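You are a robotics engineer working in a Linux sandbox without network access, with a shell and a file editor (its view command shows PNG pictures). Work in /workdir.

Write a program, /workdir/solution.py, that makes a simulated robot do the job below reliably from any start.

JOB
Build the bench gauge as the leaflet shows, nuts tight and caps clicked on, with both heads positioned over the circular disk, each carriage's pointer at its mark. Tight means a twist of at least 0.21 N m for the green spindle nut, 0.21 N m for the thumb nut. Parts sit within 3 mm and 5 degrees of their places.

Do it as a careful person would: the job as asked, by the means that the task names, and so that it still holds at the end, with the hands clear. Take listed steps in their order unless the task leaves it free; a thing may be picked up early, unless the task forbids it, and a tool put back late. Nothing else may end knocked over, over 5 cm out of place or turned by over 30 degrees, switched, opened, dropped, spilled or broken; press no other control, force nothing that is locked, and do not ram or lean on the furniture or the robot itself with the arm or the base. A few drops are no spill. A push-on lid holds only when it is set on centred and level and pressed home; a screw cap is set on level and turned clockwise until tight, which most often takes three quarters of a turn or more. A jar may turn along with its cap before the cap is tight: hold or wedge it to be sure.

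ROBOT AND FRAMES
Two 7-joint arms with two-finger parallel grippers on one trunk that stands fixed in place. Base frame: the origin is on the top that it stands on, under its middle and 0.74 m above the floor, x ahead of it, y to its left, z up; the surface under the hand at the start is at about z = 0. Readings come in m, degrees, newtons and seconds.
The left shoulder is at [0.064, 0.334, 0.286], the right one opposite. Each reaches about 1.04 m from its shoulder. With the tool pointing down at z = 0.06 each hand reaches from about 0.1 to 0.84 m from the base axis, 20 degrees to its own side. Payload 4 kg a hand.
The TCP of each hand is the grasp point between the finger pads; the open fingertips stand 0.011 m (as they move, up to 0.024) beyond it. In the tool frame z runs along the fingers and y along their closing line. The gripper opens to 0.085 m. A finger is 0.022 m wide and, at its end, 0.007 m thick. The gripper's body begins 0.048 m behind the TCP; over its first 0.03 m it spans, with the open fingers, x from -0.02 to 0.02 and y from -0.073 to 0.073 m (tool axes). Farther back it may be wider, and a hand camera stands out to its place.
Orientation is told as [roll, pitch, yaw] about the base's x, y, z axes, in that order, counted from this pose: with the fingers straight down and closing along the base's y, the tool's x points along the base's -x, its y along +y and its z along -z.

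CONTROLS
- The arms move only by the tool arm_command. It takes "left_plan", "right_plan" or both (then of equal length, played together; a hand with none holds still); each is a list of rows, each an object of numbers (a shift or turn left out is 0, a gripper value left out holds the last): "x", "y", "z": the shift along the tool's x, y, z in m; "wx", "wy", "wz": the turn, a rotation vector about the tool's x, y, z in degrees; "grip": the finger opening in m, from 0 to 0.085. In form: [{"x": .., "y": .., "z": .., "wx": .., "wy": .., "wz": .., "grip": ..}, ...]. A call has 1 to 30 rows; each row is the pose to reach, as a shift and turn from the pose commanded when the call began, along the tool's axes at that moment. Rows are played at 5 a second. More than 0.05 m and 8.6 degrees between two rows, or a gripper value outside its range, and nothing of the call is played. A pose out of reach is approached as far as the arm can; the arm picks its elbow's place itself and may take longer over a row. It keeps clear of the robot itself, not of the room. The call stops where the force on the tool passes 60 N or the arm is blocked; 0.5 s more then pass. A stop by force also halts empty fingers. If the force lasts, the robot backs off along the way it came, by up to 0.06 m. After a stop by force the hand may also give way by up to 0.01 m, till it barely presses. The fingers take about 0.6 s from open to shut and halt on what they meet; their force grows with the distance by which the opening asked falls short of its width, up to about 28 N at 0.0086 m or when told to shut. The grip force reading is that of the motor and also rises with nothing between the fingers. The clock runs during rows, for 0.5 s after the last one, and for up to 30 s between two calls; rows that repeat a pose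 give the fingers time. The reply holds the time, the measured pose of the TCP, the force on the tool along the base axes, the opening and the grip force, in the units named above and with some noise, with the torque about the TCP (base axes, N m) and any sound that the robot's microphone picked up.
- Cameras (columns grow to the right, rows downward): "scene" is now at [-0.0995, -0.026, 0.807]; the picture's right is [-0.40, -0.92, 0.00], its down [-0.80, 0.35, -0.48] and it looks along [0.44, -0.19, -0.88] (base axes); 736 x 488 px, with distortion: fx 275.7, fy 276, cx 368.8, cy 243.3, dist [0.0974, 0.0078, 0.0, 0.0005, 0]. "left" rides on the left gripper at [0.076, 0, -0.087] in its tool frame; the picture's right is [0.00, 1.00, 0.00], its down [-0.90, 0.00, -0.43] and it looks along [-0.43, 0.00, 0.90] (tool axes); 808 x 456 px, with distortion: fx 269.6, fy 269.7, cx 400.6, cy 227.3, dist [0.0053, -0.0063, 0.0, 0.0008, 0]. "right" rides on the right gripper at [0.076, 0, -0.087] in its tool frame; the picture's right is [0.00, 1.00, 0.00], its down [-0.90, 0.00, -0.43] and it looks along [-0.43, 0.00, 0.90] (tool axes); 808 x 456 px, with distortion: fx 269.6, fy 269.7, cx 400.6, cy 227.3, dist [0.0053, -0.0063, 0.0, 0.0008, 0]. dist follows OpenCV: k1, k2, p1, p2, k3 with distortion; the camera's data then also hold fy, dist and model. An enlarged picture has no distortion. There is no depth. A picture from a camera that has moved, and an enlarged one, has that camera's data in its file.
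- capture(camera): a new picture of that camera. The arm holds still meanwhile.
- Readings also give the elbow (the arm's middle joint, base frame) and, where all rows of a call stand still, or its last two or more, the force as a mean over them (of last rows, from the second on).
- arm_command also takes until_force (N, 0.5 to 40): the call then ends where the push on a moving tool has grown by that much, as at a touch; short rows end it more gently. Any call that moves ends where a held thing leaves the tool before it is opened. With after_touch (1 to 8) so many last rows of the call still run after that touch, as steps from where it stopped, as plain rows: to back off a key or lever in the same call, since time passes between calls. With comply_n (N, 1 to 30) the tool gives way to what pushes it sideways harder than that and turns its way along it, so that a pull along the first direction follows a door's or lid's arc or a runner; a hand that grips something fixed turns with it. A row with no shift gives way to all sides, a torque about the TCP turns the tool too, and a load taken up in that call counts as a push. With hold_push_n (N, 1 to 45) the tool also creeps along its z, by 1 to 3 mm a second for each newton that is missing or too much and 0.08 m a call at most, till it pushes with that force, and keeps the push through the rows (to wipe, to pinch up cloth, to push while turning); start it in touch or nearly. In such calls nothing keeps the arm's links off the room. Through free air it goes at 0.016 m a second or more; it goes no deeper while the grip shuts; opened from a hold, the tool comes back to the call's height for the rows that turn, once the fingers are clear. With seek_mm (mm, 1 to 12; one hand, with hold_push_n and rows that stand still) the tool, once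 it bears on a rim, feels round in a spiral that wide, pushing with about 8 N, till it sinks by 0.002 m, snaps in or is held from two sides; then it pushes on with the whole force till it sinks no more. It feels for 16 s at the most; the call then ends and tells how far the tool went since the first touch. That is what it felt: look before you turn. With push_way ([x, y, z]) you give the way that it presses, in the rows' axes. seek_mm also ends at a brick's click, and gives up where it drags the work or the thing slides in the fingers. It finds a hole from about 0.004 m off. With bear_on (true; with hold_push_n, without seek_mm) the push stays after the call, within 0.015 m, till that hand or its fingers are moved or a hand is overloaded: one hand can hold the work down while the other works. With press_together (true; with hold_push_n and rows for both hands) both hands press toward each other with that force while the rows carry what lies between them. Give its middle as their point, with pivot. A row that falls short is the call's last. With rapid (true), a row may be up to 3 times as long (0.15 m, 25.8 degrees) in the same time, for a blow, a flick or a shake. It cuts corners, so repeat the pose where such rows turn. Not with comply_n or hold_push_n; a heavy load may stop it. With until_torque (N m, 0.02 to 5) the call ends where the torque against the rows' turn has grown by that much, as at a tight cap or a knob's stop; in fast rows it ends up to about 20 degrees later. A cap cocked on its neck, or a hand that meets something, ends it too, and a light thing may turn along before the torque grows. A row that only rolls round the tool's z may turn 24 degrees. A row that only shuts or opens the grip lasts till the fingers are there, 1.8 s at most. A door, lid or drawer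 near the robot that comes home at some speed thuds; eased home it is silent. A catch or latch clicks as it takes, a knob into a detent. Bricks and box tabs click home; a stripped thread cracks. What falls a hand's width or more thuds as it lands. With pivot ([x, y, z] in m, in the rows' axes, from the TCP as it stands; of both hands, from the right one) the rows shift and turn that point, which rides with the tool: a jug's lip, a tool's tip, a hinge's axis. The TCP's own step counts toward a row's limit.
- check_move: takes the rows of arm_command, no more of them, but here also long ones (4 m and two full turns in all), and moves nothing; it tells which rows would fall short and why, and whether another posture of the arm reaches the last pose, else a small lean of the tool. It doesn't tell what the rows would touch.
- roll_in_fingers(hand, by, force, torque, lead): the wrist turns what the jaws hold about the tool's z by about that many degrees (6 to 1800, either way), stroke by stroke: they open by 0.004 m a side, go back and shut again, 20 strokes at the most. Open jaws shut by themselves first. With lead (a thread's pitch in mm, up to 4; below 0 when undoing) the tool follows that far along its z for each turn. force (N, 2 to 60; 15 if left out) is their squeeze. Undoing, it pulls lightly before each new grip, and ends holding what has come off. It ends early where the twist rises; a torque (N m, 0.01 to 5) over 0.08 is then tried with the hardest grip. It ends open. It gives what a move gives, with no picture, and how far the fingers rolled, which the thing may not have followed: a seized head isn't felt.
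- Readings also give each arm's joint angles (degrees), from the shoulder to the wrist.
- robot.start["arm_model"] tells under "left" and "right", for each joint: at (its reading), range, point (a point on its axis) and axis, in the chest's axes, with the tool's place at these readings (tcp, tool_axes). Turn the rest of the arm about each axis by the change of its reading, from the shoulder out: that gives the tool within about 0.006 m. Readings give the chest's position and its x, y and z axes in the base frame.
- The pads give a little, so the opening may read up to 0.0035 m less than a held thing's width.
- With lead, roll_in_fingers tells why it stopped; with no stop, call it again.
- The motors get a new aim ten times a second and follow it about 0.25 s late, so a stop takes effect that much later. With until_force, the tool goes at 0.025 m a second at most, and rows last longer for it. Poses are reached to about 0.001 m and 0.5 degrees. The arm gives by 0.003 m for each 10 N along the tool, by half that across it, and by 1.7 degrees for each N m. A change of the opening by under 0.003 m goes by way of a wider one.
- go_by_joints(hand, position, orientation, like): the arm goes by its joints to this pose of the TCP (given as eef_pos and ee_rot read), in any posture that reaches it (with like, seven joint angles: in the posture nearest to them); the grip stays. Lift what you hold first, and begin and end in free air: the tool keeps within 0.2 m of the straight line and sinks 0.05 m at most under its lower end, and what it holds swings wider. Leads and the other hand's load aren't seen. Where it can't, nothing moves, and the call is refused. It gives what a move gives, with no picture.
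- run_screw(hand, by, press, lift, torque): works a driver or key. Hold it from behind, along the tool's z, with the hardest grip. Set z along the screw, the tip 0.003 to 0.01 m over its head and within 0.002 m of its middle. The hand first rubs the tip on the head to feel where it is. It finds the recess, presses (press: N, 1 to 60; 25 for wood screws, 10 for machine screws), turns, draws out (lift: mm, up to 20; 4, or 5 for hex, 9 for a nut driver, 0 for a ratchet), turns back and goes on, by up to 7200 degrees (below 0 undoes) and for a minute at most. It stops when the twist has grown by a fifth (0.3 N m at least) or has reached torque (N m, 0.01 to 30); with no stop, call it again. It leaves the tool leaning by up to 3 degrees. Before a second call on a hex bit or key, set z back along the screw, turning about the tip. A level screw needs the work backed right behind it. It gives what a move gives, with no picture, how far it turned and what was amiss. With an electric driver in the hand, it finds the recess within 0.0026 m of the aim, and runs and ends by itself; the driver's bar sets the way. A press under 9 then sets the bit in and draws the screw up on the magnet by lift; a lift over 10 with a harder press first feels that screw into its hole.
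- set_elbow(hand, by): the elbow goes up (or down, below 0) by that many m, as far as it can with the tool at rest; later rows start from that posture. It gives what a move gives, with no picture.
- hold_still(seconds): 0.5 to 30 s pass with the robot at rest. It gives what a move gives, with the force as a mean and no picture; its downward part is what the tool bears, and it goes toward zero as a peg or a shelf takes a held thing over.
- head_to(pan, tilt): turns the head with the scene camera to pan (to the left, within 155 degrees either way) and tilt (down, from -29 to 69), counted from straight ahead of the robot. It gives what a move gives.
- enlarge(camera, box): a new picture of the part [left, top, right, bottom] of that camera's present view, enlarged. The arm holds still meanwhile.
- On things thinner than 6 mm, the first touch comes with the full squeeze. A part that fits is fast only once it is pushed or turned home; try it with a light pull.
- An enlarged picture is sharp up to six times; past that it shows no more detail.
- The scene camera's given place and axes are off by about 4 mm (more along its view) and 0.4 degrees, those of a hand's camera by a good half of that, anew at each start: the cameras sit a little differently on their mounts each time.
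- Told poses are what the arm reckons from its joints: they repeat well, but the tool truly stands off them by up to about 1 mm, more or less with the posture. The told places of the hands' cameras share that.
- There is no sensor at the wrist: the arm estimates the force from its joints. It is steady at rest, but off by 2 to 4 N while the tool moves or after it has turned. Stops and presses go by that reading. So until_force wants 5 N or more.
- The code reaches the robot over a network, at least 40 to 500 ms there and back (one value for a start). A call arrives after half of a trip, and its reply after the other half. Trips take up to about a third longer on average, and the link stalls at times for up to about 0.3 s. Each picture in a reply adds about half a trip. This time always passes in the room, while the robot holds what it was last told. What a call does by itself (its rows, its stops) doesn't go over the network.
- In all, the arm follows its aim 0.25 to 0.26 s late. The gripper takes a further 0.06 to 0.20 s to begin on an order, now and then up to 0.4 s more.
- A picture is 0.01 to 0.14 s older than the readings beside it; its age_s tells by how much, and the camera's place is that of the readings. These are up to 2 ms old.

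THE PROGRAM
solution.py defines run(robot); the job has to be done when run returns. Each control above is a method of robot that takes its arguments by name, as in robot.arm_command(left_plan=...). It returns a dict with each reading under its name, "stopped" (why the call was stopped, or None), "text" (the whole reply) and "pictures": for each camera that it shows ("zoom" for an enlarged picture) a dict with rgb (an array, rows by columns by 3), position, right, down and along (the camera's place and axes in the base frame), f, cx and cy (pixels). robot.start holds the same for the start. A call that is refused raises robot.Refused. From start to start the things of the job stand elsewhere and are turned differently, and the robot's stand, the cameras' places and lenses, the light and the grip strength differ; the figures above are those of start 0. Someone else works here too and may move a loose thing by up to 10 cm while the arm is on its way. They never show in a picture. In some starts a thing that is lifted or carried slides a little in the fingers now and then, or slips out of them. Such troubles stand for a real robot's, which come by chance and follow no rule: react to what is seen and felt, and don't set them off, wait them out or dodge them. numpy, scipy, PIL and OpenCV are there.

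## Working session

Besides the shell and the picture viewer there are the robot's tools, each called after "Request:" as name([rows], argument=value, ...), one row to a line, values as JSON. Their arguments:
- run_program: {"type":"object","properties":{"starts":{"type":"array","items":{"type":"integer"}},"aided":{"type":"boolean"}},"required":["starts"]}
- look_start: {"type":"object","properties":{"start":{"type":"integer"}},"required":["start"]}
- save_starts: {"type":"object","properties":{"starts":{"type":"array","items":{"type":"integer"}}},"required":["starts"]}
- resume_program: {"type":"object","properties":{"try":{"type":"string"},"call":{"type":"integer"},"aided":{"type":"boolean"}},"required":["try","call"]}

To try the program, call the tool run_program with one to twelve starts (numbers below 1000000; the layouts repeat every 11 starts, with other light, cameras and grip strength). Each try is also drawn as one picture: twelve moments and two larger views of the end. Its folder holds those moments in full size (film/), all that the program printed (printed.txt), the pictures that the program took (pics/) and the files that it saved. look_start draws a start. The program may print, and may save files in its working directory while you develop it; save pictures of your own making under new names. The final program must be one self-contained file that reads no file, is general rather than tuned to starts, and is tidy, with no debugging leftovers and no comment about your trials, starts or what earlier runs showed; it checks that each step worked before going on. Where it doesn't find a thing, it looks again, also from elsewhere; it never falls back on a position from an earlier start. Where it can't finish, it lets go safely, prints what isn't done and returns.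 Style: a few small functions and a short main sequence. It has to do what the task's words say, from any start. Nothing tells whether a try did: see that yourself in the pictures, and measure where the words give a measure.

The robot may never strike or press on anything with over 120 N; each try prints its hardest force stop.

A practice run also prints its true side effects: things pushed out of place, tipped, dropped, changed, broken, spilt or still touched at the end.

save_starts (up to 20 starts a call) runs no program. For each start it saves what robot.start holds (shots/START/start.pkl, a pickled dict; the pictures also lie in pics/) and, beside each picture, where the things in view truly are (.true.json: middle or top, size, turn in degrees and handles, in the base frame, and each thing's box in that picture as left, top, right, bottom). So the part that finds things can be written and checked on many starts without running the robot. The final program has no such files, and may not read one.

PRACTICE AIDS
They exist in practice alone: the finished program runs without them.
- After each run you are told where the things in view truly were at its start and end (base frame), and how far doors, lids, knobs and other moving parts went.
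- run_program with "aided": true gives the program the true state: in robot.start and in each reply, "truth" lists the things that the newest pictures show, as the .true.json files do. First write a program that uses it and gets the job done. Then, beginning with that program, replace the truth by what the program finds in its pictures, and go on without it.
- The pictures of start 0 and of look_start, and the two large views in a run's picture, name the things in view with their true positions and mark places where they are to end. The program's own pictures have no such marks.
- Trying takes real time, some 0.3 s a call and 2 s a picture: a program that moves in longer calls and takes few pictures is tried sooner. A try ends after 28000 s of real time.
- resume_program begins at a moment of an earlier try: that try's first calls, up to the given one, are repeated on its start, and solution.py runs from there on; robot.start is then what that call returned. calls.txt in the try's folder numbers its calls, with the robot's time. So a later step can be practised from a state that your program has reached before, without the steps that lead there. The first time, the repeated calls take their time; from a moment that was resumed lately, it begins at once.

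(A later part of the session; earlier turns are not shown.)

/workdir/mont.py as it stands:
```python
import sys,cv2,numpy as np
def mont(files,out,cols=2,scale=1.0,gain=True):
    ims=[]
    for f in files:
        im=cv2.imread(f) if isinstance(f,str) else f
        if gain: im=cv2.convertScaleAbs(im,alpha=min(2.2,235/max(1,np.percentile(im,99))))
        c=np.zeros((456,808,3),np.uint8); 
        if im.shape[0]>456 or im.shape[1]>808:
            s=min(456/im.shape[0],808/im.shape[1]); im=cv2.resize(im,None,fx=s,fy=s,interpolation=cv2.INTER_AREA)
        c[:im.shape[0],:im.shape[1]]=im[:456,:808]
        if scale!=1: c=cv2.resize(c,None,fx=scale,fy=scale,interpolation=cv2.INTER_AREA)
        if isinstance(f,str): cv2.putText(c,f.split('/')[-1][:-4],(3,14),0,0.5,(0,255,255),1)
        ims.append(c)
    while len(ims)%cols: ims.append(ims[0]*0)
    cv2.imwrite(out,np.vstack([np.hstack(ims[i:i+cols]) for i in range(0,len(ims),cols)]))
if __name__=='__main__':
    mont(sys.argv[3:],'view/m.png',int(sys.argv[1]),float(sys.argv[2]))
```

Request:
run_program(starts=[43,46,47,48,49,50,51,52,53,54,55,56], aided=false)

```text
start 43: the program ran to its end; ended at 2016 s after 899 calls; force stops 0; side effects: none; picture: runs/033_start43/film.png
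truly, at the start (base frame, m): brass spacer ring middle [0.458, -0.305, 0.005], turned 90.0 degrees; small turntable middle [0.425, -0.564, 0.014], turned -151.0 degrees; disk rest middle [0.24, -0.553, 0.009], turned -49.0 degrees; disk rest middle [0.503, -0.42, 0.009], turned 94.0 degrees; disk rest middle [0.246, -0.501, 0.009], turned 149.0 degrees; small circular disk middle [0.407, 0.097, 0.01], turned -48.0 degrees; clamp collar middle [0.478, -0.23, 0.005], turned 67.0 degrees; head bracket middle [0.284, -0.665, 0.006], turned -24.0 degrees; small arm head middle [0.13, 0.125, 0.055], turned 9.0 degrees; head bracket middle [0.169, -0.528, 0.006], turned -176.0 degrees; small sensor head middle [0.201, 0.239, 0.049], turned -49.0 degrees; green spindle nut middle [0.461, -0.11, 0.008], turned -148.0 degrees; thumb nut middle [0.146, -0.127, 0.008], turned 68.0 degrees; lamp cap middle [0.349, -0.447, 0.011], turned -63.0 degrees; thumb nut middle [0.275, 0.172, 0.008], turned 91.0 degrees; filter cap middle [0.473, -0.054, 0.011], turned 101.0 degrees
truly, at the end (base frame, m): brass spacer ring middle [0.324, -0.22, 0.045], turned 105.0 degrees; small turntable middle [0.325, -0.22, 0.064], turned -151.0 degrees; disk rest middle [0.277, -0.22, 0.069], turned 107.0 degrees; disk rest middle [0.349, -0.263, 0.069], turned 132.0 degrees; small circular disk middle [0.326, -0.22, 0.088], turned -79.0 degrees; clamp collar middle [0.325, -0.221, 0.103], turned 66.0 degrees; head bracket middle [0.283, -0.177, 0.16], turned 90.0 degrees; small arm head middle [0.13, 0.125, 0.055], turned 9.0 degrees; head bracket middle [0.283, -0.261, 0.16], turned 90.0 degrees; small sensor head middle [0.193, 0.244, 0.049], turned -53.0 degrees; green spindle nut middle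 [0.325, -0.22, 0.115], turned 143.0 degrees; thumb nut middle [0.146, -0.127, 0.008], turned 68.0 degrees; lamp cap middle [0.349, -0.447, 0.011], turned -63.0 degrees; thumb nut middle [0.205, 0.221, 0.008], turned 156.0 degrees; filter cap middle [0.473, -0.054, 0.011], turned 101.0 degrees; red carriage middle [0.248, -0.261, 0.148], slid to 0.0939 (shut 0.0, open 0.105)
truly, parts that move: red carriage slides from 0 (shut) to 105 (open) mm: 93.9 at the start, 93.9 to 93.9 on the way, 93.9 at the end
Next: spacer ring
Next: turntable
Next: disk rests
Next: disk
Next: clamp collar
Next: spindle nut
Next: carriages
Next: brackets
the fingers did not get the head bracket
Next: thumb nuts
the right arm stopped: stopped in row 9 (right hand): the held thing left the tool; the commanded pose is now the measured one
the thumb nut lies tipped over
the fingers did not get the thumb nut
the thumb nut lies tipped over
the right arm stopped: stopped in row 3 (right hand): the held thing left the tool; the commanded pose is now the measured one
the thumb nut lies tipped over
the fingers did not get the thumb nut
the thumb nut lies tipped over
no grasp was found for the thumb nut
the thumb nut lies tipped over
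the thumb nut is not where it was
the thumb nut lies tipped over
Not done: thumb nuts and all that follows, because the thumb nut could not be fitted.

start 46: the program ran to its end; ended at 1583 s after 780 calls; force stops 0; side effects: none; picture: runs/033_start46/film.png
truly, at the start (base frame, m): brass spacer ring middle [0.486, -0.348, 0.005], turned 130.0 degrees; small turntable middle [0.41, -0.57, 0.014], turned 90.0 degrees; disk rest middle [0.31, -0.532, 0.009], turned 146.0 degrees; disk rest middle [0.152, -0.256, 0.009], turned 136.0 degrees; small circular disk middle [0.405, 0.017, 0.01], turned 67.0 degrees; clamp collar middle [0.46, -0.256, 0.005], turned -114.0 degrees; head bracket middle [0.118, -0.606, 0.006], turned 20.0 degrees; small arm head middle [0.103, 0.069, 0.055], turned 170.0 degrees; head bracket middle [0.352, -0.753, 0.006], turned -9.0 degrees; small sensor head middle [0.175, 0.169, 0.049], turned -20.0 degrees; green spindle nut middle [0.483, -0.189, 0.008], turned 63.0 degrees; thumb nut middle [0.281, 0.001, 0.008], turned 14.0 degrees; lamp cap middle [0.461, -0.428, 0.011], turned 62.0 degrees; thumb nut middle [0.371, 0.143, 0.008], turned -101.0 degrees; filter cap middle [0.417, -0.179, 0.011], turned -95.0 degrees; blue carriage middle [0.248, -0.135, 0.148], slid to 0.0 (shut 0.0, open 0.105)
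truly, at the end (base frame, m): brass spacer ring middle [0.325, -0.27, 0.045], turned 150.0 degrees; small turntable middle [0.325, -0.269, 0.064], turned 90.0 degrees; disk rest middle [0.276, -0.269, 0.069], turned -170.0 degrees; disk rest middle [0.349, -0.312, 0.069], turned 138.0 degrees; small circular disk middle [0.326, -0.27, 0.088], turned 37.0 degrees; clamp collar middle [0.325, -0.269, 0.103], turned -114.0 degrees; head bracket middle [0.283, -0.313, 0.16], turned 90.0 degrees; small arm head middle [0.325, -0.312, 0.159], turned 80.0 degrees; head bracket middle [0.283, -0.228, 0.16], turned 90.0 degrees; small sensor head middle [0.325, -0.228, 0.153], turned -81.0 degrees; green spindle nut middle [0.325, -0.27, 0.115], turned 20.0 degrees; thumb nut middle [0.249, -0.313, 0.173], turned -52.0 degrees; lamp cap middle [0.325, -0.312, 0.217], turned 78.0 degrees; thumb nut middle [0.249, -0.228, 0.173], turned -167.0 degrees; filter cap middle [0.325, -0.228, 0.205], turned -80.0 degrees; red carriage middle [0.248, -0.313, 0.148], slid to 0.0923 (shut 0.0, open 0.105)
truly, parts that move: blue carriage slides from 0 (shut) to 105 (open) mm: 0 at the start, 0 to 94.6 on the way, 93.4 at the end; red carriage slides from 0 (shut) to 105 (open) mm: 0 at the start, 0 to 94 on the way, 92.3 at the end
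Next: spacer ring
Next: turntable
Next: disk rests
the left arm cannot come down there
Next: disk
Next: clamp collar
Next: spindle nut
Next: carriages
Next: brackets
Next: thumb nuts
Next: heads
Next: caps
Next: last check of the pointers
The gauge is built.

start 47: the program ran to its end; ended at 1494 s after 784 calls; force stops 0; side effects: none; picture: runs/033_start47/film.png
truly, at the start (base frame, m): brass spacer ring middle [0.43, -0.449, 0.005], turned 11.0 degrees; small turntable middle [0.332, -0.614, 0.014], turned 13.0 degrees; disk rest middle [0.161, -0.638, 0.009], turned 100.0 degrees; disk rest middle [0.174, -0.68, 0.009], turned -133.0 degrees; disk rest middle [0.46, -0.156, 0.009], turned 162.0 degrees; small circular disk middle [0.431, 0.069, 0.01], turned -174.0 degrees; clamp collar middle [0.442, -0.536, 0.005], turned 69.0 degrees; head bracket middle [0.138, -0.385, 0.006], turned -180.0 degrees; small arm head middle [0.204, -0.003, 0.055], turned 152.0 degrees; head bracket middle [0.191, -0.533, 0.006], turned -17.0 degrees; small sensor head middle [0.146, 0.121, 0.06], turned 139.0 degrees; green spindle nut middle [0.495, -0.23, 0.008], turned -10.0 degrees; thumb nut middle [0.271, 0.087, 0.008], turned -129.0 degrees; lamp cap middle [0.463, -0.357, 0.011], turned 161.0 degrees; thumb nut middle [0.296, 0.23, 0.008], turned -141.0 degrees; filter cap middle [0.479, -0.057, 0.011], turned -169.0 degrees
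truly, at the end (base frame, m): brass spacer ring middle [0.325, -0.219, 0.045], turned 41.0 degrees; small turntable middle [0.325, -0.22, 0.064], turned 88.0 degrees; disk rest middle [0.348, -0.264, 0.069], turned -104.0 degrees; disk rest middle [0.276, -0.219, 0.069], turned -144.0 degrees; small circular disk middle [0.326, -0.22, 0.088], turned 156.0 degrees; clamp collar middle [0.325, -0.22, 0.103], turned 114.0 degrees; head bracket middle [0.283, -0.262, 0.16], turned 90.0 degrees; small arm head middle [0.325, -0.261, 0.159], turned 77.0 degrees; head bracket middle [0.283, -0.178, 0.16], turned 90.0 degrees; small sensor head middle [0.325, -0.179, 0.153], turned 64.0 degrees; green spindle nut middle [0.325, -0.22, 0.115], turned -45.0 degrees; thumb nut middle [0.249, -0.262, 0.173], turned -170.0 degrees; lamp cap middle [0.325, -0.261, 0.217], turned 176.0 degrees; thumb nut middle [0.249, -0.178, 0.173], turned 149.0 degrees; filter cap middle [0.325, -0.179, 0.205], turned -169.0 degrees; red carriage middle [0.248, -0.262, 0.148], slid to 0.0932 (shut 0.0, open 0.105)
truly, parts that move: red carriage slides from 0 (shut) to 105 (open) mm: 93.2 at the start, 93.2 to 93.2 on the way, 93.2 at the end
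Next: spacer ring
Next: turntable
Next: disk rests
Next: disk
Next: clamp collar
Next: spindle nut
Next: carriages
Next: brackets
Next: thumb nuts
Next: heads
Next: caps
Next: last check of the pointers
The gauge is built.

start 48: the program ran to its end; ended at 1501 s after 733 calls; force stops 0; side effects: none; picture: runs/033_start48/film.png
truly, at the start (base frame, m): brass spacer ring middle [0.475, -0.363, 0.005], turned 89.0 degrees; small turntable middle [0.403, -0.489, 0.014], turned 23.0 degrees; disk rest middle [0.329, -0.601, 0.009], turned -158.0 degrees; disk rest middle [0.242, -0.51, 0.009], turned -74.0 degrees; small circular disk middle [0.421, 0.135, 0.01], turned 151.0 degrees; clamp collar middle [0.417, 0.0, 0.005], turned 0.0 degrees; head bracket middle [0.072, -0.166, 0.006], turned 60.0 degrees; small arm head middle [0.2, 0.004, 0.055], turned 176.0 degrees; head bracket middle [0.423, -0.679, 0.006], turned 119.0 degrees; small sensor head middle [0.124, 0.162, 0.049], turned 14.0 degrees; green spindle nut middle [0.499, -0.179, 0.008], turned 113.0 degrees; thumb nut middle [0.302, 0.008, 0.008], turned -81.0 degrees; lamp cap middle [0.448, -0.242, 0.011], turned 45.0 degrees; thumb nut middle [0.293, 0.121, 0.008], turned 126.0 degrees; filter cap middle [0.46, -0.126, 0.011], turned 46.0 degrees; red carriage middle [0.248, -0.355, 0.148], slid to 0.0 (shut 0.0, open 0.105)
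truly, at the end (base frame, m): brass spacer ring middle [0.323, -0.22, 0.045], turned 101.0 degrees; small turntable middle [0.325, -0.22, 0.064], turned 90.0 degrees; disk rest middle [0.35, -0.262, 0.069], turned -88.0 degrees; small circular disk middle [0.326, -0.22, 0.088], turned 120.0 degrees; clamp collar middle [0.326, -0.22, 0.103], turned -30.0 degrees; head bracket middle [0.283, -0.262, 0.16], turned 90.0 degrees; small arm head middle [0.325, -0.261, 0.159], turned 101.0 degrees; head bracket middle [0.283, -0.178, 0.16], turned 90.0 degrees; small sensor head middle [0.324, -0.178, 0.153], turned -106.0 degrees; green spindle nut middle [0.325, -0.22, 0.115], turned 64.0 degrees; thumb nut middle [0.249, -0.178, 0.173], turned -167.0 degrees; lamp cap middle [0.325, -0.261, 0.217], turned 45.0 degrees; thumb nut middle [0.249, -0.262, 0.173], turned 54.0 degrees; filter cap middle [0.324, -0.178, 0.205], turned 46.0 degrees; red carriage middle [0.248, -0.262, 0.148], slid to 0.0932 (shut 0.0, open 0.105); gauge leaflet middle [-0.039, -0.635, 0.133], turned 81.0 degrees
truly, parts that move: red carriage slides from 0 (shut) to 105 (open) mm: 0 at the start, 0 to 93.9 on the way, 93.2 at the end; blue carriage slides from 0 (shut) to 105 (open) mm: 0 at the start, 0 to 93.6 on the way, 92.9 at the end
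Next: spacer ring
Next: turntable
Next: disk rests
Next: disk
Next: clamp collar
Next: spindle nut
Next: carriages
Next: brackets
Next: thumb nuts
Next: heads
Next: caps
Next: last check of the pointers
The gauge is built.

start 49: the program ran to its end; ended at 1802 s after 834 calls; force stops 0; side effects: none; picture: runs/033_start49/film.png
truly, at the start (base frame, m): brass spacer ring middle [0.439, -0.339, 0.005], turned -160.0 degrees; small turntable middle [0.409, -0.494, 0.014], turned -95.0 degrees; disk rest middle [0.344, -0.598, 0.009], turned -152.0 degrees; disk rest middle [0.083, -0.247, 0.009], turned -9.0 degrees; small circular disk middle [0.413, 0.12, 0.01], turned 84.0 degrees; clamp collar middle [0.433, -0.024, 0.005], turned 26.0 degrees; head bracket middle [0.114, -0.111, 0.006], turned -105.0 degrees; small arm head middle [0.225, 0.014, 0.055], turned -162.0 degrees; head bracket middle [0.225, -0.636, 0.006], turned 179.0 degrees; small sensor head middle [0.123, 0.112, 0.049], turned 30.0 degrees; green spindle nut middle [0.492, -0.212, 0.008], turned -7.0 degrees; thumb nut middle [0.314, 0.015, 0.008], turned -5.0 degrees; lamp cap middle [0.46, -0.272, 0.011], turned 155.0 degrees; thumb nut middle [0.3, 0.153, 0.008], turned 50.0 degrees; filter cap middle [0.482, -0.151, 0.011], turned 93.0 degrees; red carriage middle [0.248, -0.355, 0.148], slid to 0.0 (shut 0.0, open 0.105)
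truly, at the end (base frame, m): brass spacer ring middle [0.326, -0.221, 0.045], turned -151.0 degrees; small turntable middle [0.325, -0.22, 0.064], turned -31.0 degrees; disk rest middle [0.349, -0.263, 0.069], turned -115.0 degrees; small circular disk middle [0.325, -0.219, 0.088], turned 54.0 degrees; clamp collar middle [0.326, -0.22, 0.103], turned -4.0 degrees; head bracket middle [0.283, -0.261, 0.16], turned 90.0 degrees; small arm head middle [0.325, -0.26, 0.159], turned 139.0 degrees; head bracket middle [0.283, -0.178, 0.16], turned 90.0 degrees; small sensor head middle [0.325, -0.178, 0.153], turned 30.0 degrees; green spindle nut middle [0.325, -0.22, 0.115], turned -57.0 degrees; thumb nut middle [0.249, -0.178, 0.173], turned -60.0 degrees; lamp cap middle [0.325, -0.26, 0.217], turned 156.0 degrees; thumb nut middle [0.249, -0.261, 0.173], turned -22.0 degrees; filter cap middle [0.325, -0.178, 0.205], turned 93.0 degrees; red carriage middle [0.248, -0.261, 0.148], slid to 0.0942 (shut 0.0, open 0.105); gauge leaflet middle [-0.017, -0.684, 0.133], turned 90.0 degrees
truly, parts that move: red carriage slides from 0 (shut) to 105 (open) mm: 0 at the start, 0 to 94.9 on the way, 94.2 at the end; blue carriage slides from 0 (shut) to 105 (open) mm: 0 at the start, 0 to 93.8 on the way, 93.5 at the end
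Next: spacer ring
Next: turntable
Next: disk rests
Next: disk
Next: clamp collar
Next: spindle nut
Next: carriages
Next: brackets
Next: thumb nuts
Next: heads
Next: caps
Next: last check of the pointers
The gauge is built.

start 50: the program ran to its end; ended at 1879 s after 853 calls; force stops 0; side effects: none; picture: runs/033_start50/film.png
truly, at the start (base frame, m): brass spacer ring middle [0.481, -0.347, 0.005], turned 4.0 degrees; small turntable middle [0.37, -0.581, 0.014], turned 51.0 degrees; disk rest middle [0.274, -0.707, 0.009], turned 174.0 degrees; disk rest middle [0.096, -0.241, 0.009], turned -19.0 degrees; small circular disk middle [0.442, 0.019, 0.01], turned 86.0 degrees; clamp collar middle [0.498, -0.458, 0.005], turned -98.0 degrees; head bracket middle [0.23, -0.518, 0.006], turned -178.0 degrees; small arm head middle [0.223, 0.079, 0.067], turned 177.0 degrees; head bracket middle [0.098, -0.142, 0.006], turned -27.0 degrees; small sensor head middle [0.188, 0.219, 0.049], turned -126.0 degrees; green spindle nut middle [0.467, -0.161, 0.008], turned 137.0 degrees; thumb nut middle [0.265, 0.021, 0.008], turned -104.0 degrees; lamp cap middle [0.48, -0.239, 0.011], turned -27.0 degrees; thumb nut middle [0.329, 0.183, 0.008], turned 111.0 degrees; filter cap middle [0.465, -0.09, 0.011], turned 97.0 degrees; blue carriage middle [0.248, -0.085, 0.148], slid to 0.0 (shut 0.0, open 0.105)
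truly, at the end (base frame, m): brass spacer ring middle [0.326, -0.221, 0.045], turned 21.0 degrees; small turntable middle [0.325, -0.22, 0.064], turned 88.0 degrees; disk rest middle [0.348, -0.263, 0.069], turned -120.0 degrees; small circular disk middle [0.325, -0.22, 0.088], turned 70.0 degrees; clamp collar middle [0.326, -0.22, 0.103], turned -69.0 degrees; head bracket middle [0.284, -0.176, 0.16], turned 90.0 degrees; small arm head middle [0.325, -0.263, 0.159], turned 131.0 degrees; head bracket middle [0.284, -0.262, 0.16], turned 89.0 degrees; small sensor head middle [0.325, -0.177, 0.153], turned 172.0 degrees; green spindle nut middle [0.325, -0.22, 0.115], turned 85.0 degrees; thumb nut middle [0.249, -0.176, 0.173], turned -74.0 degrees; lamp cap middle [0.325, -0.263, 0.217], turned -29.0 degrees; thumb nut middle [0.249, -0.262, 0.173], turned 90.0 degrees; filter cap middle [0.325, -0.177, 0.205], turned 96.0 degrees; gauge leaflet middle [0.033, -0.682, 0.133], turned 92.0 degrees; red carriage middle [0.248, -0.262, 0.148], slid to 0.0932 (shut 0.0, open 0.105)
truly, parts that move: blue carriage slides from 0 (shut) to 105 (open) mm: 0 at the start, 0 to 92.7 on the way, 91.2 at the end; red carriage slides from 0 (shut) to 105 (open) mm: 0 at the start, 0 to 96.4 on the way, 93.2 at the end
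Next: spacer ring
Next: turntable
Next: disk rests
Next: disk
Next: clamp collar
Next: spindle nut
Next: carriages
Next: brackets
Next: thumb nuts
the fingers did not get the thumb nut
Next: heads
Next: caps
Next: last check of the pointers
The gauge is built.

start 51: the program ran to its end; ended at 1519 s after 787 calls; force stops 0; side effects: none; picture: runs/033_start51/film.png
truly, at the start (base frame, m): brass spacer ring middle [0.476, -0.328, 0.005], turned 91.0 degrees; small turntable middle [0.395, -0.594, 0.014], turned 42.0 degrees; disk rest middle [0.302, -0.478, 0.009], turned -96.0 degrees; disk rest middle [0.15, -0.649, 0.009], turned 18.0 degrees; disk rest middle [0.263, -0.476, 0.009], turned 13.0 degrees; small circular disk middle [0.382, 0.076, 0.01], turned -55.0 degrees; clamp collar middle [0.439, -0.472, 0.005], turned -10.0 degrees; head bracket middle [0.004, -0.22, 0.006], turned -85.0 degrees; small arm head middle [0.113, 0.133, 0.055], turned 67.0 degrees; head bracket middle [0.187, -0.564, 0.006], turned -86.0 degrees; small sensor head middle [0.104, 0.191, 0.049], turned -7.0 degrees; green spindle nut middle [0.467, -0.149, 0.008], turned -46.0 degrees; thumb nut middle [0.25, 0.024, 0.008], turned -139.0 degrees; lamp cap middle [0.447, -0.414, 0.011], turned 64.0 degrees; thumb nut middle [0.234, 0.19, 0.008], turned -159.0 degrees; filter cap middle [0.435, -0.089, 0.011], turned 151.0 degrees
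truly, at the end (base frame, m): brass spacer ring middle [0.326, -0.221, 0.045], turned 107.0 degrees; small turntable middle [0.325, -0.22, 0.064], turned 90.0 degrees; disk rest middle [0.277, -0.22, 0.069], turned -67.0 degrees; disk rest middle [0.35, -0.263, 0.069], turned -16.0 degrees; small circular disk middle [0.325, -0.22, 0.088], turned -85.0 degrees; clamp collar middle [0.325, -0.22, 0.103], turned 20.0 degrees; head bracket middle [0.283, -0.262, 0.16], turned 90.0 degrees; small arm head middle [0.324, -0.262, 0.159], turned -9.0 degrees; head bracket middle [0.283, -0.178, 0.16], turned 90.0 degrees; small sensor head middle [0.326, -0.178, 0.153], turned -37.0 degrees; green spindle nut middle [0.325, -0.22, 0.115], turned -98.0 degrees; thumb nut middle [0.249, -0.178, 0.173], turned 98.0 degrees; lamp cap middle [0.324, -0.262, 0.217], turned 94.0 degrees; thumb nut middle [0.249, -0.262, 0.173], turned 137.0 degrees; filter cap middle [0.326, -0.178, 0.205], turned 151.0 degrees; red carriage middle [0.248, -0.262, 0.148], slid to 0.0925 (shut 0.0, open 0.105)
truly, parts that move: red carriage slides from 0 (shut) to 105 (open) mm: 92.5 at the start, 92.5 to 92.5 on the way, 92.5 at the end
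Next: spacer ring
Next: turntable
Next: disk rests
Next: disk
Next: clamp collar
Next: spindle nut
Next: carriages
Next: brackets
Next: thumb nuts
Next: heads
Next: caps
Next: last check of the pointers
The gauge is built.

start 52: the program ran to its end; ended at 1707 s after 928 calls; force stops 0; side effects: none; picture: runs/033_start52/film.png
truly, at the start (base frame, m): brass spacer ring middle [0.246, -0.487, 0.005], turned 6.0 degrees; small turntable middle [0.392, -0.506, 0.014], turned 96.0 degrees; disk rest middle [0.221, -0.693, 0.009], turned -95.0 degrees; disk rest middle [0.37, -0.681, 0.009], turned 68.0 degrees; small circular disk middle [0.365, 0.069, 0.01], turned 107.0 degrees; clamp collar middle [0.453, -0.151, 0.005], turned 135.0 degrees; head bracket middle [0.203, -0.591, 0.006], turned 74.0 degrees; small arm head middle [0.114, 0.017, 0.055], turned -100.0 degrees; head bracket middle [0.131, -0.166, 0.006], turned -6.0 degrees; small sensor head middle [0.112, 0.157, 0.049], turned -112.0 degrees; green spindle nut middle [0.45, -0.25, 0.008], turned -162.0 degrees; thumb nut middle [0.152, -0.042, 0.008], turned -175.0 degrees; lamp cap middle [0.439, -0.305, 0.011], turned -137.0 degrees; thumb nut middle [0.253, 0.129, 0.008], turned 125.0 degrees; filter cap middle [0.457, -0.078, 0.011], turned -155.0 degrees; red carriage middle [0.248, -0.355, 0.148], slid to 0.0 (shut 0.0, open 0.105)
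truly, at the end (base frame, m): small turntable middle [0.325, -0.22, 0.064], turned 89.0 degrees; disk rest middle [0.348, -0.262, 0.069], turned -81.0 degrees; small circular disk middle [0.326, -0.22, 0.088], turned 76.0 degrees; clamp collar middle [0.326, -0.22, 0.103], turned 134.0 degrees; head bracket middle [0.283, -0.177, 0.16], turned 90.0 degrees; small arm head middle [0.325, -0.262, 0.159], turned -161.0 degrees; head bracket middle [0.283, -0.262, 0.16], turned 90.0 degrees; small sensor head middle [0.325, -0.177, 0.153], turned -142.0 degrees; green spindle nut middle [0.325, -0.22, 0.115], turned 134.0 degrees; thumb nut middle [0.249, -0.262, 0.173], turned -176.0 degrees; lamp cap middle [0.325, -0.262, 0.217], turned -122.0 degrees; thumb nut middle [0.249, -0.177, 0.173], turned 112.0 degrees; filter cap middle [0.325, -0.177, 0.205], turned -155.0 degrees; red carriage middle [0.248, -0.262, 0.148], slid to 0.0931 (shut 0.0, open 0.105)
truly, parts that move: red carriage slides from 0 (shut) to 105 (open) mm: 0 at the start, 0 to 94.5 on the way, 93.1 at the end; blue carriage slides from 0 (shut) to 105 (open) mm: 0 at the start, 0 to 95.2 on the way, 92 at the end
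Next: spacer ring
Next: turntable
Next: disk rests
Next: disk
Next: clamp collar
Next: spindle nut
Next: carriages
Next: brackets
Next: thumb nuts
the fingers did not get the thumb nut
the right arm stopped: stopped in row 13 (right hand): the held thing left the tool; the commanded pose is now the measured one
the thumb nut is not where it was
the thumb nut is not where it was
Next: heads
Next: caps
Next: last check of the pointers
The gauge is built.

start 53: the program ran to its end; ended at 1923 s after 877 calls; force stops 0; side effects: none; picture: runs/033_start53/film.png
truly, at the start (base frame, m): brass spacer ring middle [0.472, -0.313, 0.005], turned 79.0 degrees; small turntable middle [0.41, -0.613, 0.014], turned 51.0 degrees; disk rest middle [0.25, -0.627, 0.009], turned -34.0 degrees; disk rest middle [0.145, -0.262, 0.009], turned -124.0 degrees; small circular disk middle [0.429, 0.064, 0.01], turned -105.0 degrees; clamp collar middle [0.49, -0.248, 0.005], turned 77.0 degrees; head bracket middle [0.281, -0.51, 0.006], turned -173.0 degrees; small arm head middle [0.144, 0.062, 0.066], turned 142.0 degrees; head bracket middle [0.196, -0.527, 0.006], turned -180.0 degrees; small sensor head middle [0.22, 0.187, 0.049], turned 176.0 degrees; green spindle nut middle [0.44, -0.076, 0.008], turned 71.0 degrees; thumb nut middle [0.321, 0.051, 0.008], turned -79.0 degrees; lamp cap middle [0.372, -0.482, 0.011], turned -32.0 degrees; thumb nut middle [0.269, 0.068, 0.008], turned -82.0 degrees; filter cap middle [0.492, -0.181, 0.011], turned 148.0 degrees; red carriage middle [0.248, -0.355, 0.148], slid to 0.0 (shut 0.0, open 0.105)
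truly, at the end (base frame, m): brass spacer ring middle [0.325, -0.219, 0.045], turned 80.0 degrees; small turntable middle [0.325, -0.22, 0.064], turned 92.0 degrees; disk rest middle [0.351, -0.262, 0.069], turned -120.0 degrees; small circular disk middle [0.326, -0.22, 0.088], turned -135.0 degrees; clamp collar middle [0.326, -0.22, 0.103], turned 77.0 degrees; head bracket middle [0.283, -0.177, 0.16], turned 90.0 degrees; small arm head middle [0.325, -0.263, 0.159], turned 50.0 degrees; head bracket middle [0.283, -0.263, 0.16], turned 90.0 degrees; small sensor head middle [0.325, -0.177, 0.153], turned 116.0 degrees; green spindle nut middle [0.325, -0.22, 0.115], turned -3.0 degrees; thumb nut middle [0.249, -0.177, 0.173], turned -118.0 degrees; lamp cap middle [0.325, -0.263, 0.217], turned -7.0 degrees; thumb nut middle [0.249, -0.263, 0.173], turned -124.0 degrees; filter cap middle [0.325, -0.177, 0.205], turned 162.0 degrees; gauge leaflet middle [0.009, -0.628, 0.133], turned 84.0 degrees; red carriage middle [0.248, -0.263, 0.148], slid to 0.0919 (shut 0.0, open 0.105)
truly, parts that move: red carriage slides from 0 (shut) to 105 (open) mm: 0 at the start, 0 to 99 on the way, 91.9 at the end; blue carriage slides from 0 (shut) to 105 (open) mm: 0 at the start, 0 to 95.4 on the way, 92.1 at the end
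Next: spacer ring
Next: turntable
Next: disk rests
Next: disk
Next: clamp collar
Next: spindle nut
Next: carriages
Next: brackets
Next: thumb nuts
Next: heads
Next: caps
Next: last check of the pointers
The gauge is built.

start 54: the program ran to its end; ended at 1559 s after 855 calls; force stops 0; side effects: none; picture: runs/033_start54/film.png
truly, at the start (base frame, m): brass spacer ring middle [0.458, -0.305, 0.005], turned 90.0 degrees; small turntable middle [0.425, -0.564, 0.014], turned -151.0 degrees; disk rest middle [0.24, -0.553, 0.009], turned -49.0 degrees; disk rest middle [0.503, -0.42, 0.009], turned 94.0 degrees; disk rest middle [0.246, -0.501, 0.009], turned 149.0 degrees; small circular disk middle [0.407, 0.097, 0.01], turned -48.0 degrees; clamp collar middle [0.478, -0.23, 0.005], turned 67.0 degrees; head bracket middle [0.284, -0.665, 0.006], turned -24.0 degrees; small arm head middle [0.13, 0.125, 0.055], turned 9.0 degrees; small sensor head middle [0.201, 0.239, 0.049], turned -49.0 degrees; green spindle nut middle [0.461, -0.11, 0.008], turned -148.0 degrees; thumb nut middle [0.146, -0.127, 0.008], turned 68.0 degrees; lamp cap middle [0.349, -0.447, 0.011], turned -63.0 degrees; thumb nut middle [0.275, 0.172, 0.008], turned 91.0 degrees; filter cap middle [0.473, -0.054, 0.011], turned 101.0 degrees; blue carriage middle [0.248, -0.085, 0.148], slid to 0.0 (shut 0.0, open 0.105)
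truly, at the end (base frame, m): brass spacer ring middle [0.323, -0.22, 0.045], turned 105.0 degrees; small turntable middle [0.325, -0.22, 0.064], turned -151.0 degrees; disk rest middle [0.276, -0.22, 0.069], turned 109.0 degrees; disk rest middle [0.349, -0.263, 0.069], turned 139.0 degrees; small circular disk middle [0.326, -0.22, 0.088], turned -79.0 degrees; clamp collar middle [0.325, -0.22, 0.103], turned 66.0 degrees; head bracket middle [0.283, -0.178, 0.16], turned 90.0 degrees; small arm head middle [0.325, -0.261, 0.159], turned 9.0 degrees; head bracket middle [0.283, -0.261, 0.16], turned 90.0 degrees; small sensor head middle [0.325, -0.177, 0.153], turned -108.0 degrees; green spindle nut middle [0.325, -0.22, 0.115], turned 145.0 degrees; thumb nut middle [0.249, -0.262, 0.173], turned 25.0 degrees; lamp cap middle [0.325, -0.261, 0.217], turned 12.0 degrees; thumb nut middle [0.249, -0.178, 0.173], turned 24.0 degrees; filter cap middle [0.325, -0.177, 0.205], turned 102.0 degrees; red carriage middle [0.248, -0.262, 0.148], slid to 0.0933 (shut 0.0, open 0.105)
truly, parts that move: blue carriage slides from 0 (shut) to 105 (open) mm: 0 at the start, 0 to 95 on the way, 93.1 at the end; red carriage slides from 0 (shut) to 105 (open) mm: 0 at the start, 0 to 93.6 on the way, 93.3 at the end
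Next: spacer ring
Next: turntable
Next: disk rests
the fingers did not get the disk rest
Next: disk
Next: clamp collar
Next: spindle nut
Next: carriages
Next: brackets
the right arm stopped: stopped in row 9 (right hand): the held thing left the tool; the commanded pose is now the measured one
Next: thumb nuts
the right arm stopped: stopped in row 10 (right hand): the held thing left the tool; the commanded pose is now the measured one
Next: heads
Next: caps
Next: last check of the pointers
The gauge is built.

start 55: the program ran to its end; ended at 1574 s after 776 calls; force stops 0; side effects: none; picture: runs/033_start55/film.png
truly, at the start (base frame, m): brass spacer ring middle [0.482, -0.212, 0.005], turned 149.0 degrees; small turntable middle [0.433, -0.516, 0.014], turned -126.0 degrees; disk rest middle [0.25, -0.442, 0.009], turned 99.0 degrees; disk rest middle [0.502, -0.307, 0.009], turned -5.0 degrees; disk rest middle [0.276, -0.391, 0.009], turned 25.0 degrees; small circular disk middle [0.389, 0.133, 0.01], turned 87.0 degrees; clamp collar middle [0.482, -0.028, 0.005], turned -81.0 degrees; head bracket middle [0.14, -0.439, 0.006], turned 89.0 degrees; small arm head middle [0.228, 0.144, 0.055], turned -18.0 degrees; head bracket middle [0.253, -0.649, 0.006], turned 51.0 degrees; small sensor head middle [0.212, 0.248, 0.049], turned 138.0 degrees; green spindle nut middle [0.463, -0.134, 0.008], turned -65.0 degrees; thumb nut middle [0.286, 0.134, 0.008], turned 56.0 degrees; lamp cap middle [0.454, -0.286, 0.011], turned -76.0 degrees; thumb nut middle [0.453, 0.233, 0.008], turned -12.0 degrees; filter cap middle [0.446, -0.081, 0.011], turned -32.0 degrees
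truly, at the end (base frame, m): brass spacer ring middle [0.324, -0.17, 0.045], turned 170.0 degrees; small turntable middle [0.326, -0.17, 0.064], turned -30.0 degrees; disk rest middle [0.277, -0.17, 0.069], turned -5.0 degrees; disk rest middle [0.35, -0.212, 0.069], turned 40.0 degrees; small circular disk middle [0.325, -0.169, 0.088], turned 57.0 degrees; clamp collar middle [0.326, -0.169, 0.103], turned -80.0 degrees; head bracket middle [0.283, -0.211, 0.16], turned 90.0 degrees; small arm head middle [0.325, -0.211, 0.159], turned -9.0 degrees; head bracket middle [0.283, -0.128, 0.16], turned 90.0 degrees; small sensor head middle [0.325, -0.127, 0.153], turned 78.0 degrees; green spindle nut middle [0.325, -0.17, 0.115], turned -146.0 degrees; thumb nut middle [0.249, -0.211, 0.173], turned 18.0 degrees; lamp cap middle [0.325, -0.211, 0.217], turned -52.0 degrees; thumb nut middle [0.249, -0.127, 0.173], turned -34.0 degrees; filter cap middle [0.325, -0.127, 0.205], turned -31.0 degrees; gauge leaflet middle [-0.049, -0.634, 0.133], turned 92.0 degrees
Next: spacer ring
Next: turntable
Next: disk rests
Next: disk
Next: clamp collar
Next: spindle nut
Next: carriages
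Next: brackets
Next: thumb nuts
Next: heads
Next: caps
Next: last check of the pointers
The gauge is built.

start 56: the program ran to its end; ended at 1655 s after 817 calls; force stops 0; side effects: none; picture: runs/033_start56/film.png
truly, at the start (base frame, m): brass spacer ring middle [0.252, -0.538, 0.005], turned 79.0 degrees; small turntable middle [0.367, -0.652, 0.014], turned -7.0 degrees; disk rest middle [0.33, -0.547, 0.009], turned 55.0 degrees; disk rest middle [0.441, -0.52, 0.009], turned 148.0 degrees; small circular disk middle [0.389, 0.11, 0.01], turned 23.0 degrees; clamp collar middle [0.307, -0.459, 0.005], turned 112.0 degrees; head bracket middle [0.416, -0.462, 0.006], turned -78.0 degrees; small arm head middle [0.124, 0.09, 0.055], turned -159.0 degrees; small sensor head middle [0.247, 0.256, 0.019], turned 54.0 degrees; green spindle nut middle [0.461, -0.192, 0.008], turned -40.0 degrees; thumb nut middle [0.258, 0.039, 0.008], turned 44.0 degrees; lamp cap middle [0.472, -0.388, 0.011], turned -108.0 degrees; thumb nut middle [0.327, 0.239, 0.008], turned 67.0 degrees; filter cap middle [0.483, -0.074, 0.011], turned -83.0 degrees; red carriage middle [0.248, -0.355, 0.148], slid to 0.0 (shut 0.0, open 0.105); blue carriage middle [0.248, -0.085, 0.148], slid to 0.0 (shut 0.0, open 0.105)
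truly, at the end (base frame, m): brass spacer ring middle [0.326, -0.219, 0.045], turned 140.0 degrees; small turntable middle [0.325, -0.22, 0.064], turned 90.0 degrees; disk rest middle [0.349, -0.263, 0.069], turned 54.0 degrees; disk rest middle [0.276, -0.22, 0.069], turned 178.0 degrees; small circular disk middle [0.326, -0.219, 0.088], turned -23.0 degrees; clamp collar middle [0.326, -0.22, 0.103], turned 157.0 degrees; head bracket middle [0.283, -0.178, 0.16], turned 90.0 degrees; small arm head middle [0.326, -0.26, 0.159], turned 141.0 degrees; head bracket middle [0.283, -0.26, 0.16], turned 90.0 degrees; small sensor head middle [0.325, -0.178, 0.153], turned -159.0 degrees; green spindle nut middle [0.325, -0.22, 0.115], turned -84.0 degrees; thumb nut middle [0.249, -0.261, 0.173], turned 22.0 degrees; lamp cap middle [0.326, -0.26, 0.217], turned -78.0 degrees; thumb nut middle [0.249, -0.177, 0.173], turned 14.0 degrees; filter cap middle [0.325, -0.178, 0.205], turned -83.0 degrees; red carriage middle [0.248, -0.261, 0.148], slid to 0.0944 (shut 0.0, open 0.105)
truly, parts that move: red carriage slides from 0 (shut) to 105 (open) mm: 0 at the start, 0 to 95.2 on the way, 94.4 at the end; blue carriage slides from 0 (shut) to 105 (open) mm: 0 at the start, 0 to 94.2 on the way, 92.6 at the end
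Next: spacer ring
Next: turntable
Next: disk rests
Next: disk
Next: clamp collar
Next: spindle nut
Next: carriages
Next: brackets
Next: thumb nuts
Next: heads
Next: caps
Next: last check of the pointers
The gauge is built.
```

View /workdir/runs/033_start43/film.png

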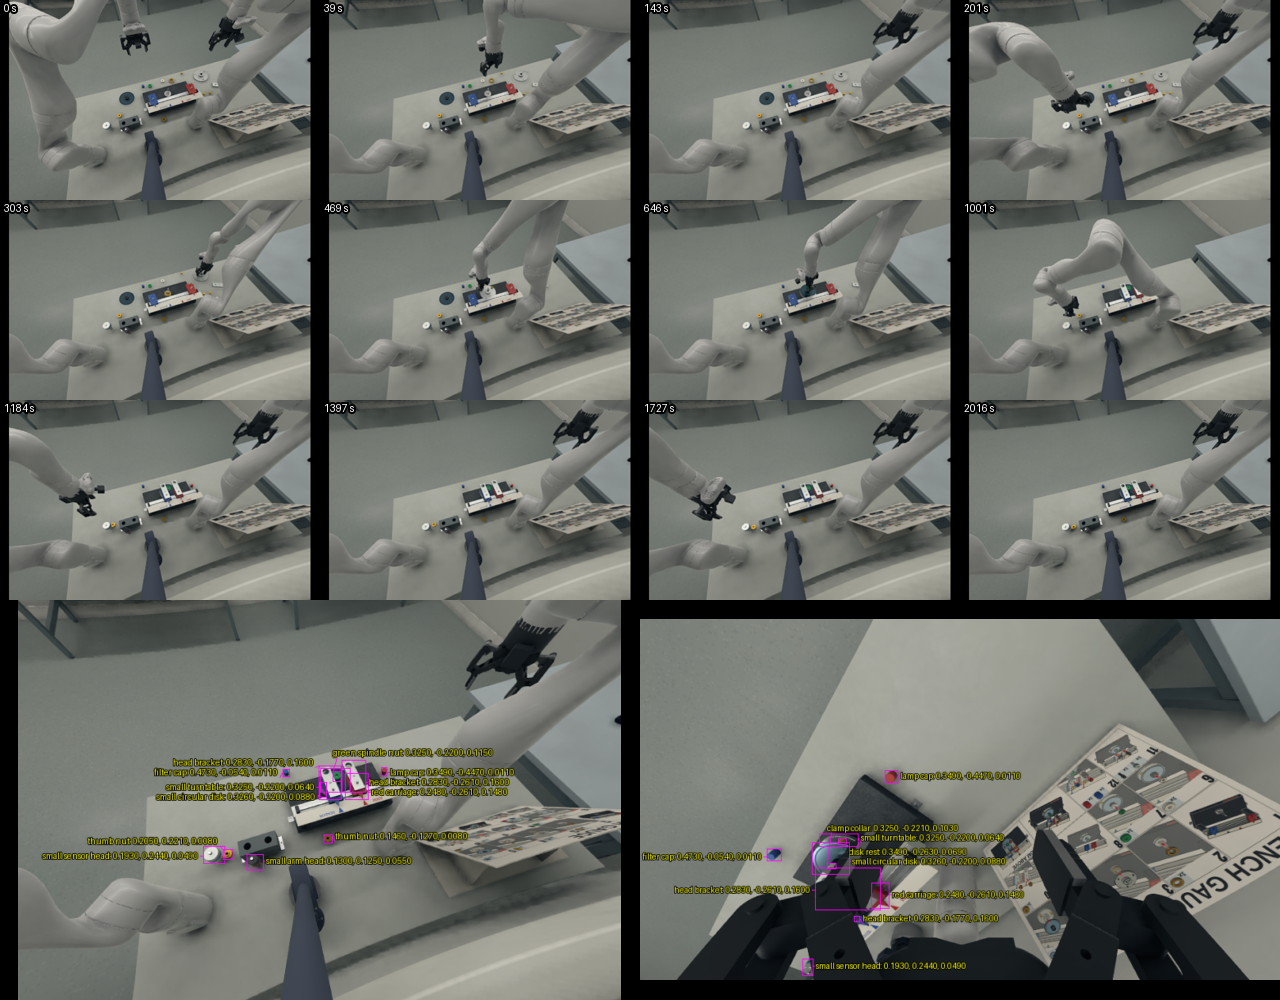

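```bash
cd /workdir; ls runs/033_start43 runs/033_start43/pics | head -30; ls runs/033_start43/pics | wc -l; wc -l runs/033_start43/calls.txt; tail -330 runs/033_start43/calls.txt | cut -c1-150 | head -20; cat mkres.py; cat off.py
```

```text
runs/033_start43:
calls.txt
film
film.png
pics
printed.txt
solution.py

runs/033_start43/pics:
000_left.json
000_left.png
000_right.json
000_right.png
000_scene.json
000_scene.png
008_zoom.json
008_zoom.png
012_zoom.json
012_zoom.png
014_zoom.json
014_zoom.png
018_zoom.json
018_zoom.png
025_zoom.json
025_zoom.png
029_zoom.json
029_zoom.png
035_zoom.json
035_zoom.png
039_zoom.json
278
899 runs/033_start43/calls.txt
570 1200.9 s go_by_joints
571 1206.2 s go_by_joints
572 1206.6 s check_move
573 1208.1 s arm_command
574 1209.4 s hold_still
575 1209.8 s enlarge
576 1215.5 s go_by_joints
577 1219.6 s go_by_joints
578 1220.0 s check_move
579 1221.8 s arm_command
580 1223.2 s hold_still
581 1223.5 s enlarge
582 1225.6 s arm_command
583 1233.0 s go_by_joints
584 1233.3 s check_move
585 1235.1 s arm_command
586 1236.5 s hold_still
587 1236.9 s enlarge
588 1253.1 s arm_command
589 1261.5 s go_by_joints
import sys,re,pickle,numpy as np
run=sys.argv[1]; s=int(run.split('start')[1]); body=sys.stdin.read()
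L=open(f'runs/{run}/log.txt').read()
cal=[np.array(m.split(),float)/1000 for m in re.findall(r'calib \[([^\]]*)\]',L)]
st=pickle.load(open(f'shots/{s}/start.pkl','rb'))
lens={k:{q:float(st['pictures'][k][q]) for q in('f','cx','cy')} for k in('left','right')}
first=[]
for l in L.split('===== spacer ring')[1].split('\n')[1:20]:
    m=re.match(r'([a-z ]+) \[([^\]]*)\] yaw (\S+) tilt (\S+)',l); first.append((m[1],[float(v) for v in m[2].split()],float(m[3]),float(m[4])))
open('dev/t_res.py','w').write(f'''
FIRST={first!r}
KN={{k.name:k for k in (*LOOSE,RACK,*CARRIAGES.values())}}
_Cell=Cell
def Cell(robot):
    robot.start.setdefault('pictures',{{}})
    for k,v in {lens!r}.items(): robot.start['pictures'][k]=dict(v,rgb=np.zeros((456,808,3)))
    robot.start['arm_model']={st['arm_model']!r}
    robot.start['chest position']={list(st['chest position'])!r}
    cell=_Cell(robot); r,l=cell.arms['right'],cell.arms['left']
    r.fix,l.fix=np.array({cal[0][:6].tolist()}),np.array({cal[1][:6].tolist()})
    cell.gauge=Pose(at_height({cal[0][6:].tolist()},0)); l.bias=at_height({cal[1][6:].tolist()},0)-cell.gauge.at; l.aim=l.pose
    return cell
def put(cell,kind,p,yaw=0,fitted=False,tilt=0):
    cell.things.append(Thing(kind,Pose(vec(*p)*MM,turn(UP,yaw)@turn(Y,tilt)),1,fitted)); return cell.things[-1]
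def firsts(cell,*kinds):
    return [put(cell,KN[n],p,yaw,'carriage' in n,tilt) for n,p,yaw,tilt in FIRST if KN[n] in kinds]
'''+body)
import pickle,glob,sys,time,json
src=''.join(open(f).read() for f in sorted(glob.glob('/workdir/dev/[a-k]_*.py')))
exec(src)
np.set_printoptions(precision=4, suppress=True, linewidth=200)
def load(f,fix=None):
    p=pickle.load(open(f,'rb'))
    if isinstance(p,dict): p=(p,None)
    if len(p)==2: return View(p[0],fix if fix is not None else (p[1] if p[1] is not None else np.zeros(6)))
    return View(p[0],p[1] if fix is None else fix,p[2],[Solid(Pose(a,b),h,r) for a,b,h,r in p[3]])
def draw(v,outline,img=None,col=(255,0,255)):
    im=cv2.convertScaleAbs(v.rgb[:,:,::-1].copy(),alpha=min(2.5,235/np.percentile(v.rgb,99))) if img is None else img
    for u in v.pixel(outline[:,:3]):
        if np.abs(u).max()<2000: cv2.circle(im,(int(u[0]*16),int(u[1]*16)),16,col,-1,cv2.LINE_AA,4)
    return im
from mont import mont
```

```bash
cd /workdir; cat mont.py; cat vv.py; ls runs/033_start43/pics/*zoom.png | sed 's/.*\///; s/_zoom.png//' | tr '\n' ' '; echo; cat runs/033_start43/pics/575_zoom.json | head -50; sed -n 455,500p runs/033_start43/calls.txt | tr '\n' ';'
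```

```text
import sys,cv2,numpy as np
def mont(files,out,cols=2,scale=1.0,gain=True):
    ims=[]
    for f in files:
        im=cv2.imread(f) if isinstance(f,str) else f
        if gain: im=cv2.convertScaleAbs(im,alpha=min(2.2,235/max(1,np.percentile(im,99))))
        c=np.zeros((456,808,3),np.uint8); 
        if im.shape[0]>456 or im.shape[1]>808:
            s=min(456/im.shape[0],808/im.shape[1]); im=cv2.resize(im,None,fx=s,fy=s,interpolation=cv2.INTER_AREA)
        c[:im.shape[0],:im.shape[1]]=im[:456,:808]
        if scale!=1: c=cv2.resize(c,None,fx=scale,fy=scale,interpolation=cv2.INTER_AREA)
        if isinstance(f,str): cv2.putText(c,f.split('/')[-1][:-4],(3,14),0,0.5,(0,255,255),1)
        ims.append(c)
    while len(ims)%cols: ims.append(ims[0]*0)
    cv2.imwrite(out,np.vstack([np.hstack(ims[i:i+cols]) for i in range(0,len(ims),cols)]))
if __name__=='__main__':
    mont(sys.argv[3:],'view/m.png',int(sys.argv[1]),float(sys.argv[2]))
import sys
exec(open('/workdir/off.py').read())
d=sys.argv[1]; cols=int(sys.argv[2]); sc=float(sys.argv[3])
ims=[]
for n in sys.argv[4:]:
    v=load(f'{d}/v{int(n):03d}.pkl'); im=draw(v,np.zeros((0,6))); cv2.putText(im,n,(5,25),0,0.9,(0,255,255),2); ims.append(im)
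mont(ims,'view/m.png',cols,sc,gain=False)
008 012 014 018 025 029 035 039 043 047 053 057 063 071 073 076 084 087 093 096 100 104 112 123 134 141 146 159 166 173 177 188 191 200 206 214 225 234 237 245 255 264 271 279 289 293 300 308 312 319 377 384 397 411 417 437 443 449 461 466 470 479 490 496 502 518 525 531 538 550 556 565 571 577 583 592 604 610 618 626 632 638 647 659 665 670 677 683 689 698 711 714 719 724 729 736 741 747 752 755 760 765 772 777 783 789 797 803 809 816 823 828 833 839 842 845 850 855 861 866 873 881 887 893 900 906 912 917 923 926 929 934 939 945 950 956 
455 943.4 s hold_still;456 943.7 s enlarge;457 945.5 s arm_command;458 947.2 s arm_command;459 948.3 s arm_command;460 949.4 s arm_command;461 950.4 s arm_command;462 951.4 s arm_command;463 953.2 s arm_command;464 954.9 s check_move;465 959.1 s arm_command;466 961.9 s arm_command;467 964.5 s arm_command;468 967.1 s arm_command;469 969.0 s arm_command;470 970.3 s hold_still;471 970.7 s enlarge;472 972.2 s arm_command;473 974.6 s arm_command;474 976.0 s arm_command;475 977.4 s arm_command;476 978.8 s arm_command;477 980.2 s hold_still;478 980.5 s enlarge;479 982.3 s arm_command;480 987.5 s go_by_joints;481 987.9 s check_move;482 989.3 s arm_command;483 990.7 s hold_still;484 991.0 s enlarge;485 998.8 s go_by_joints;486 999.1 s check_move;487 1001.1 s arm_command;488 1002.7 s check_move;489 1004.0 s hold_still;490 1004.4 s enlarge;491 1006.5 s arm_command;492 1008.2 s arm_command;493 1009.6 s arm_command;494 1011.4 s check_move;495 1013.9 s arm_command;496 1015.4 s arm_command;497 1017.0 s arm_command;498 1020.7 s go_by_joints;499 1021.0 s check_move;500 1022.5 s arm_command;cat: runs/033_start43/pics/575_zoom.json: No such file or directory
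```

```bash
cd /workdir; P=runs/033_start43/pics; python mont.py 4 0.45 $(for n in 525 531 538 550 556 565 571 577 583 592 604 610 618 626 632 638 647 659 665 670 677 683 689 698; do echo $P/${n}_zoom.png; done); cat $P/538_zoom.json
```

```text
{"position": [0.3133, 0.2367, 0.1962], "right": [0.8658, -0.5005, 0.0007], "down": [-0.4516, -0.7807, 0.4319], "along": [-0.2156, -0.3742, -0.9019], "f": 1328.6, "cx": 407.1, "cy": 312.8, "age_s": 0.034}
```

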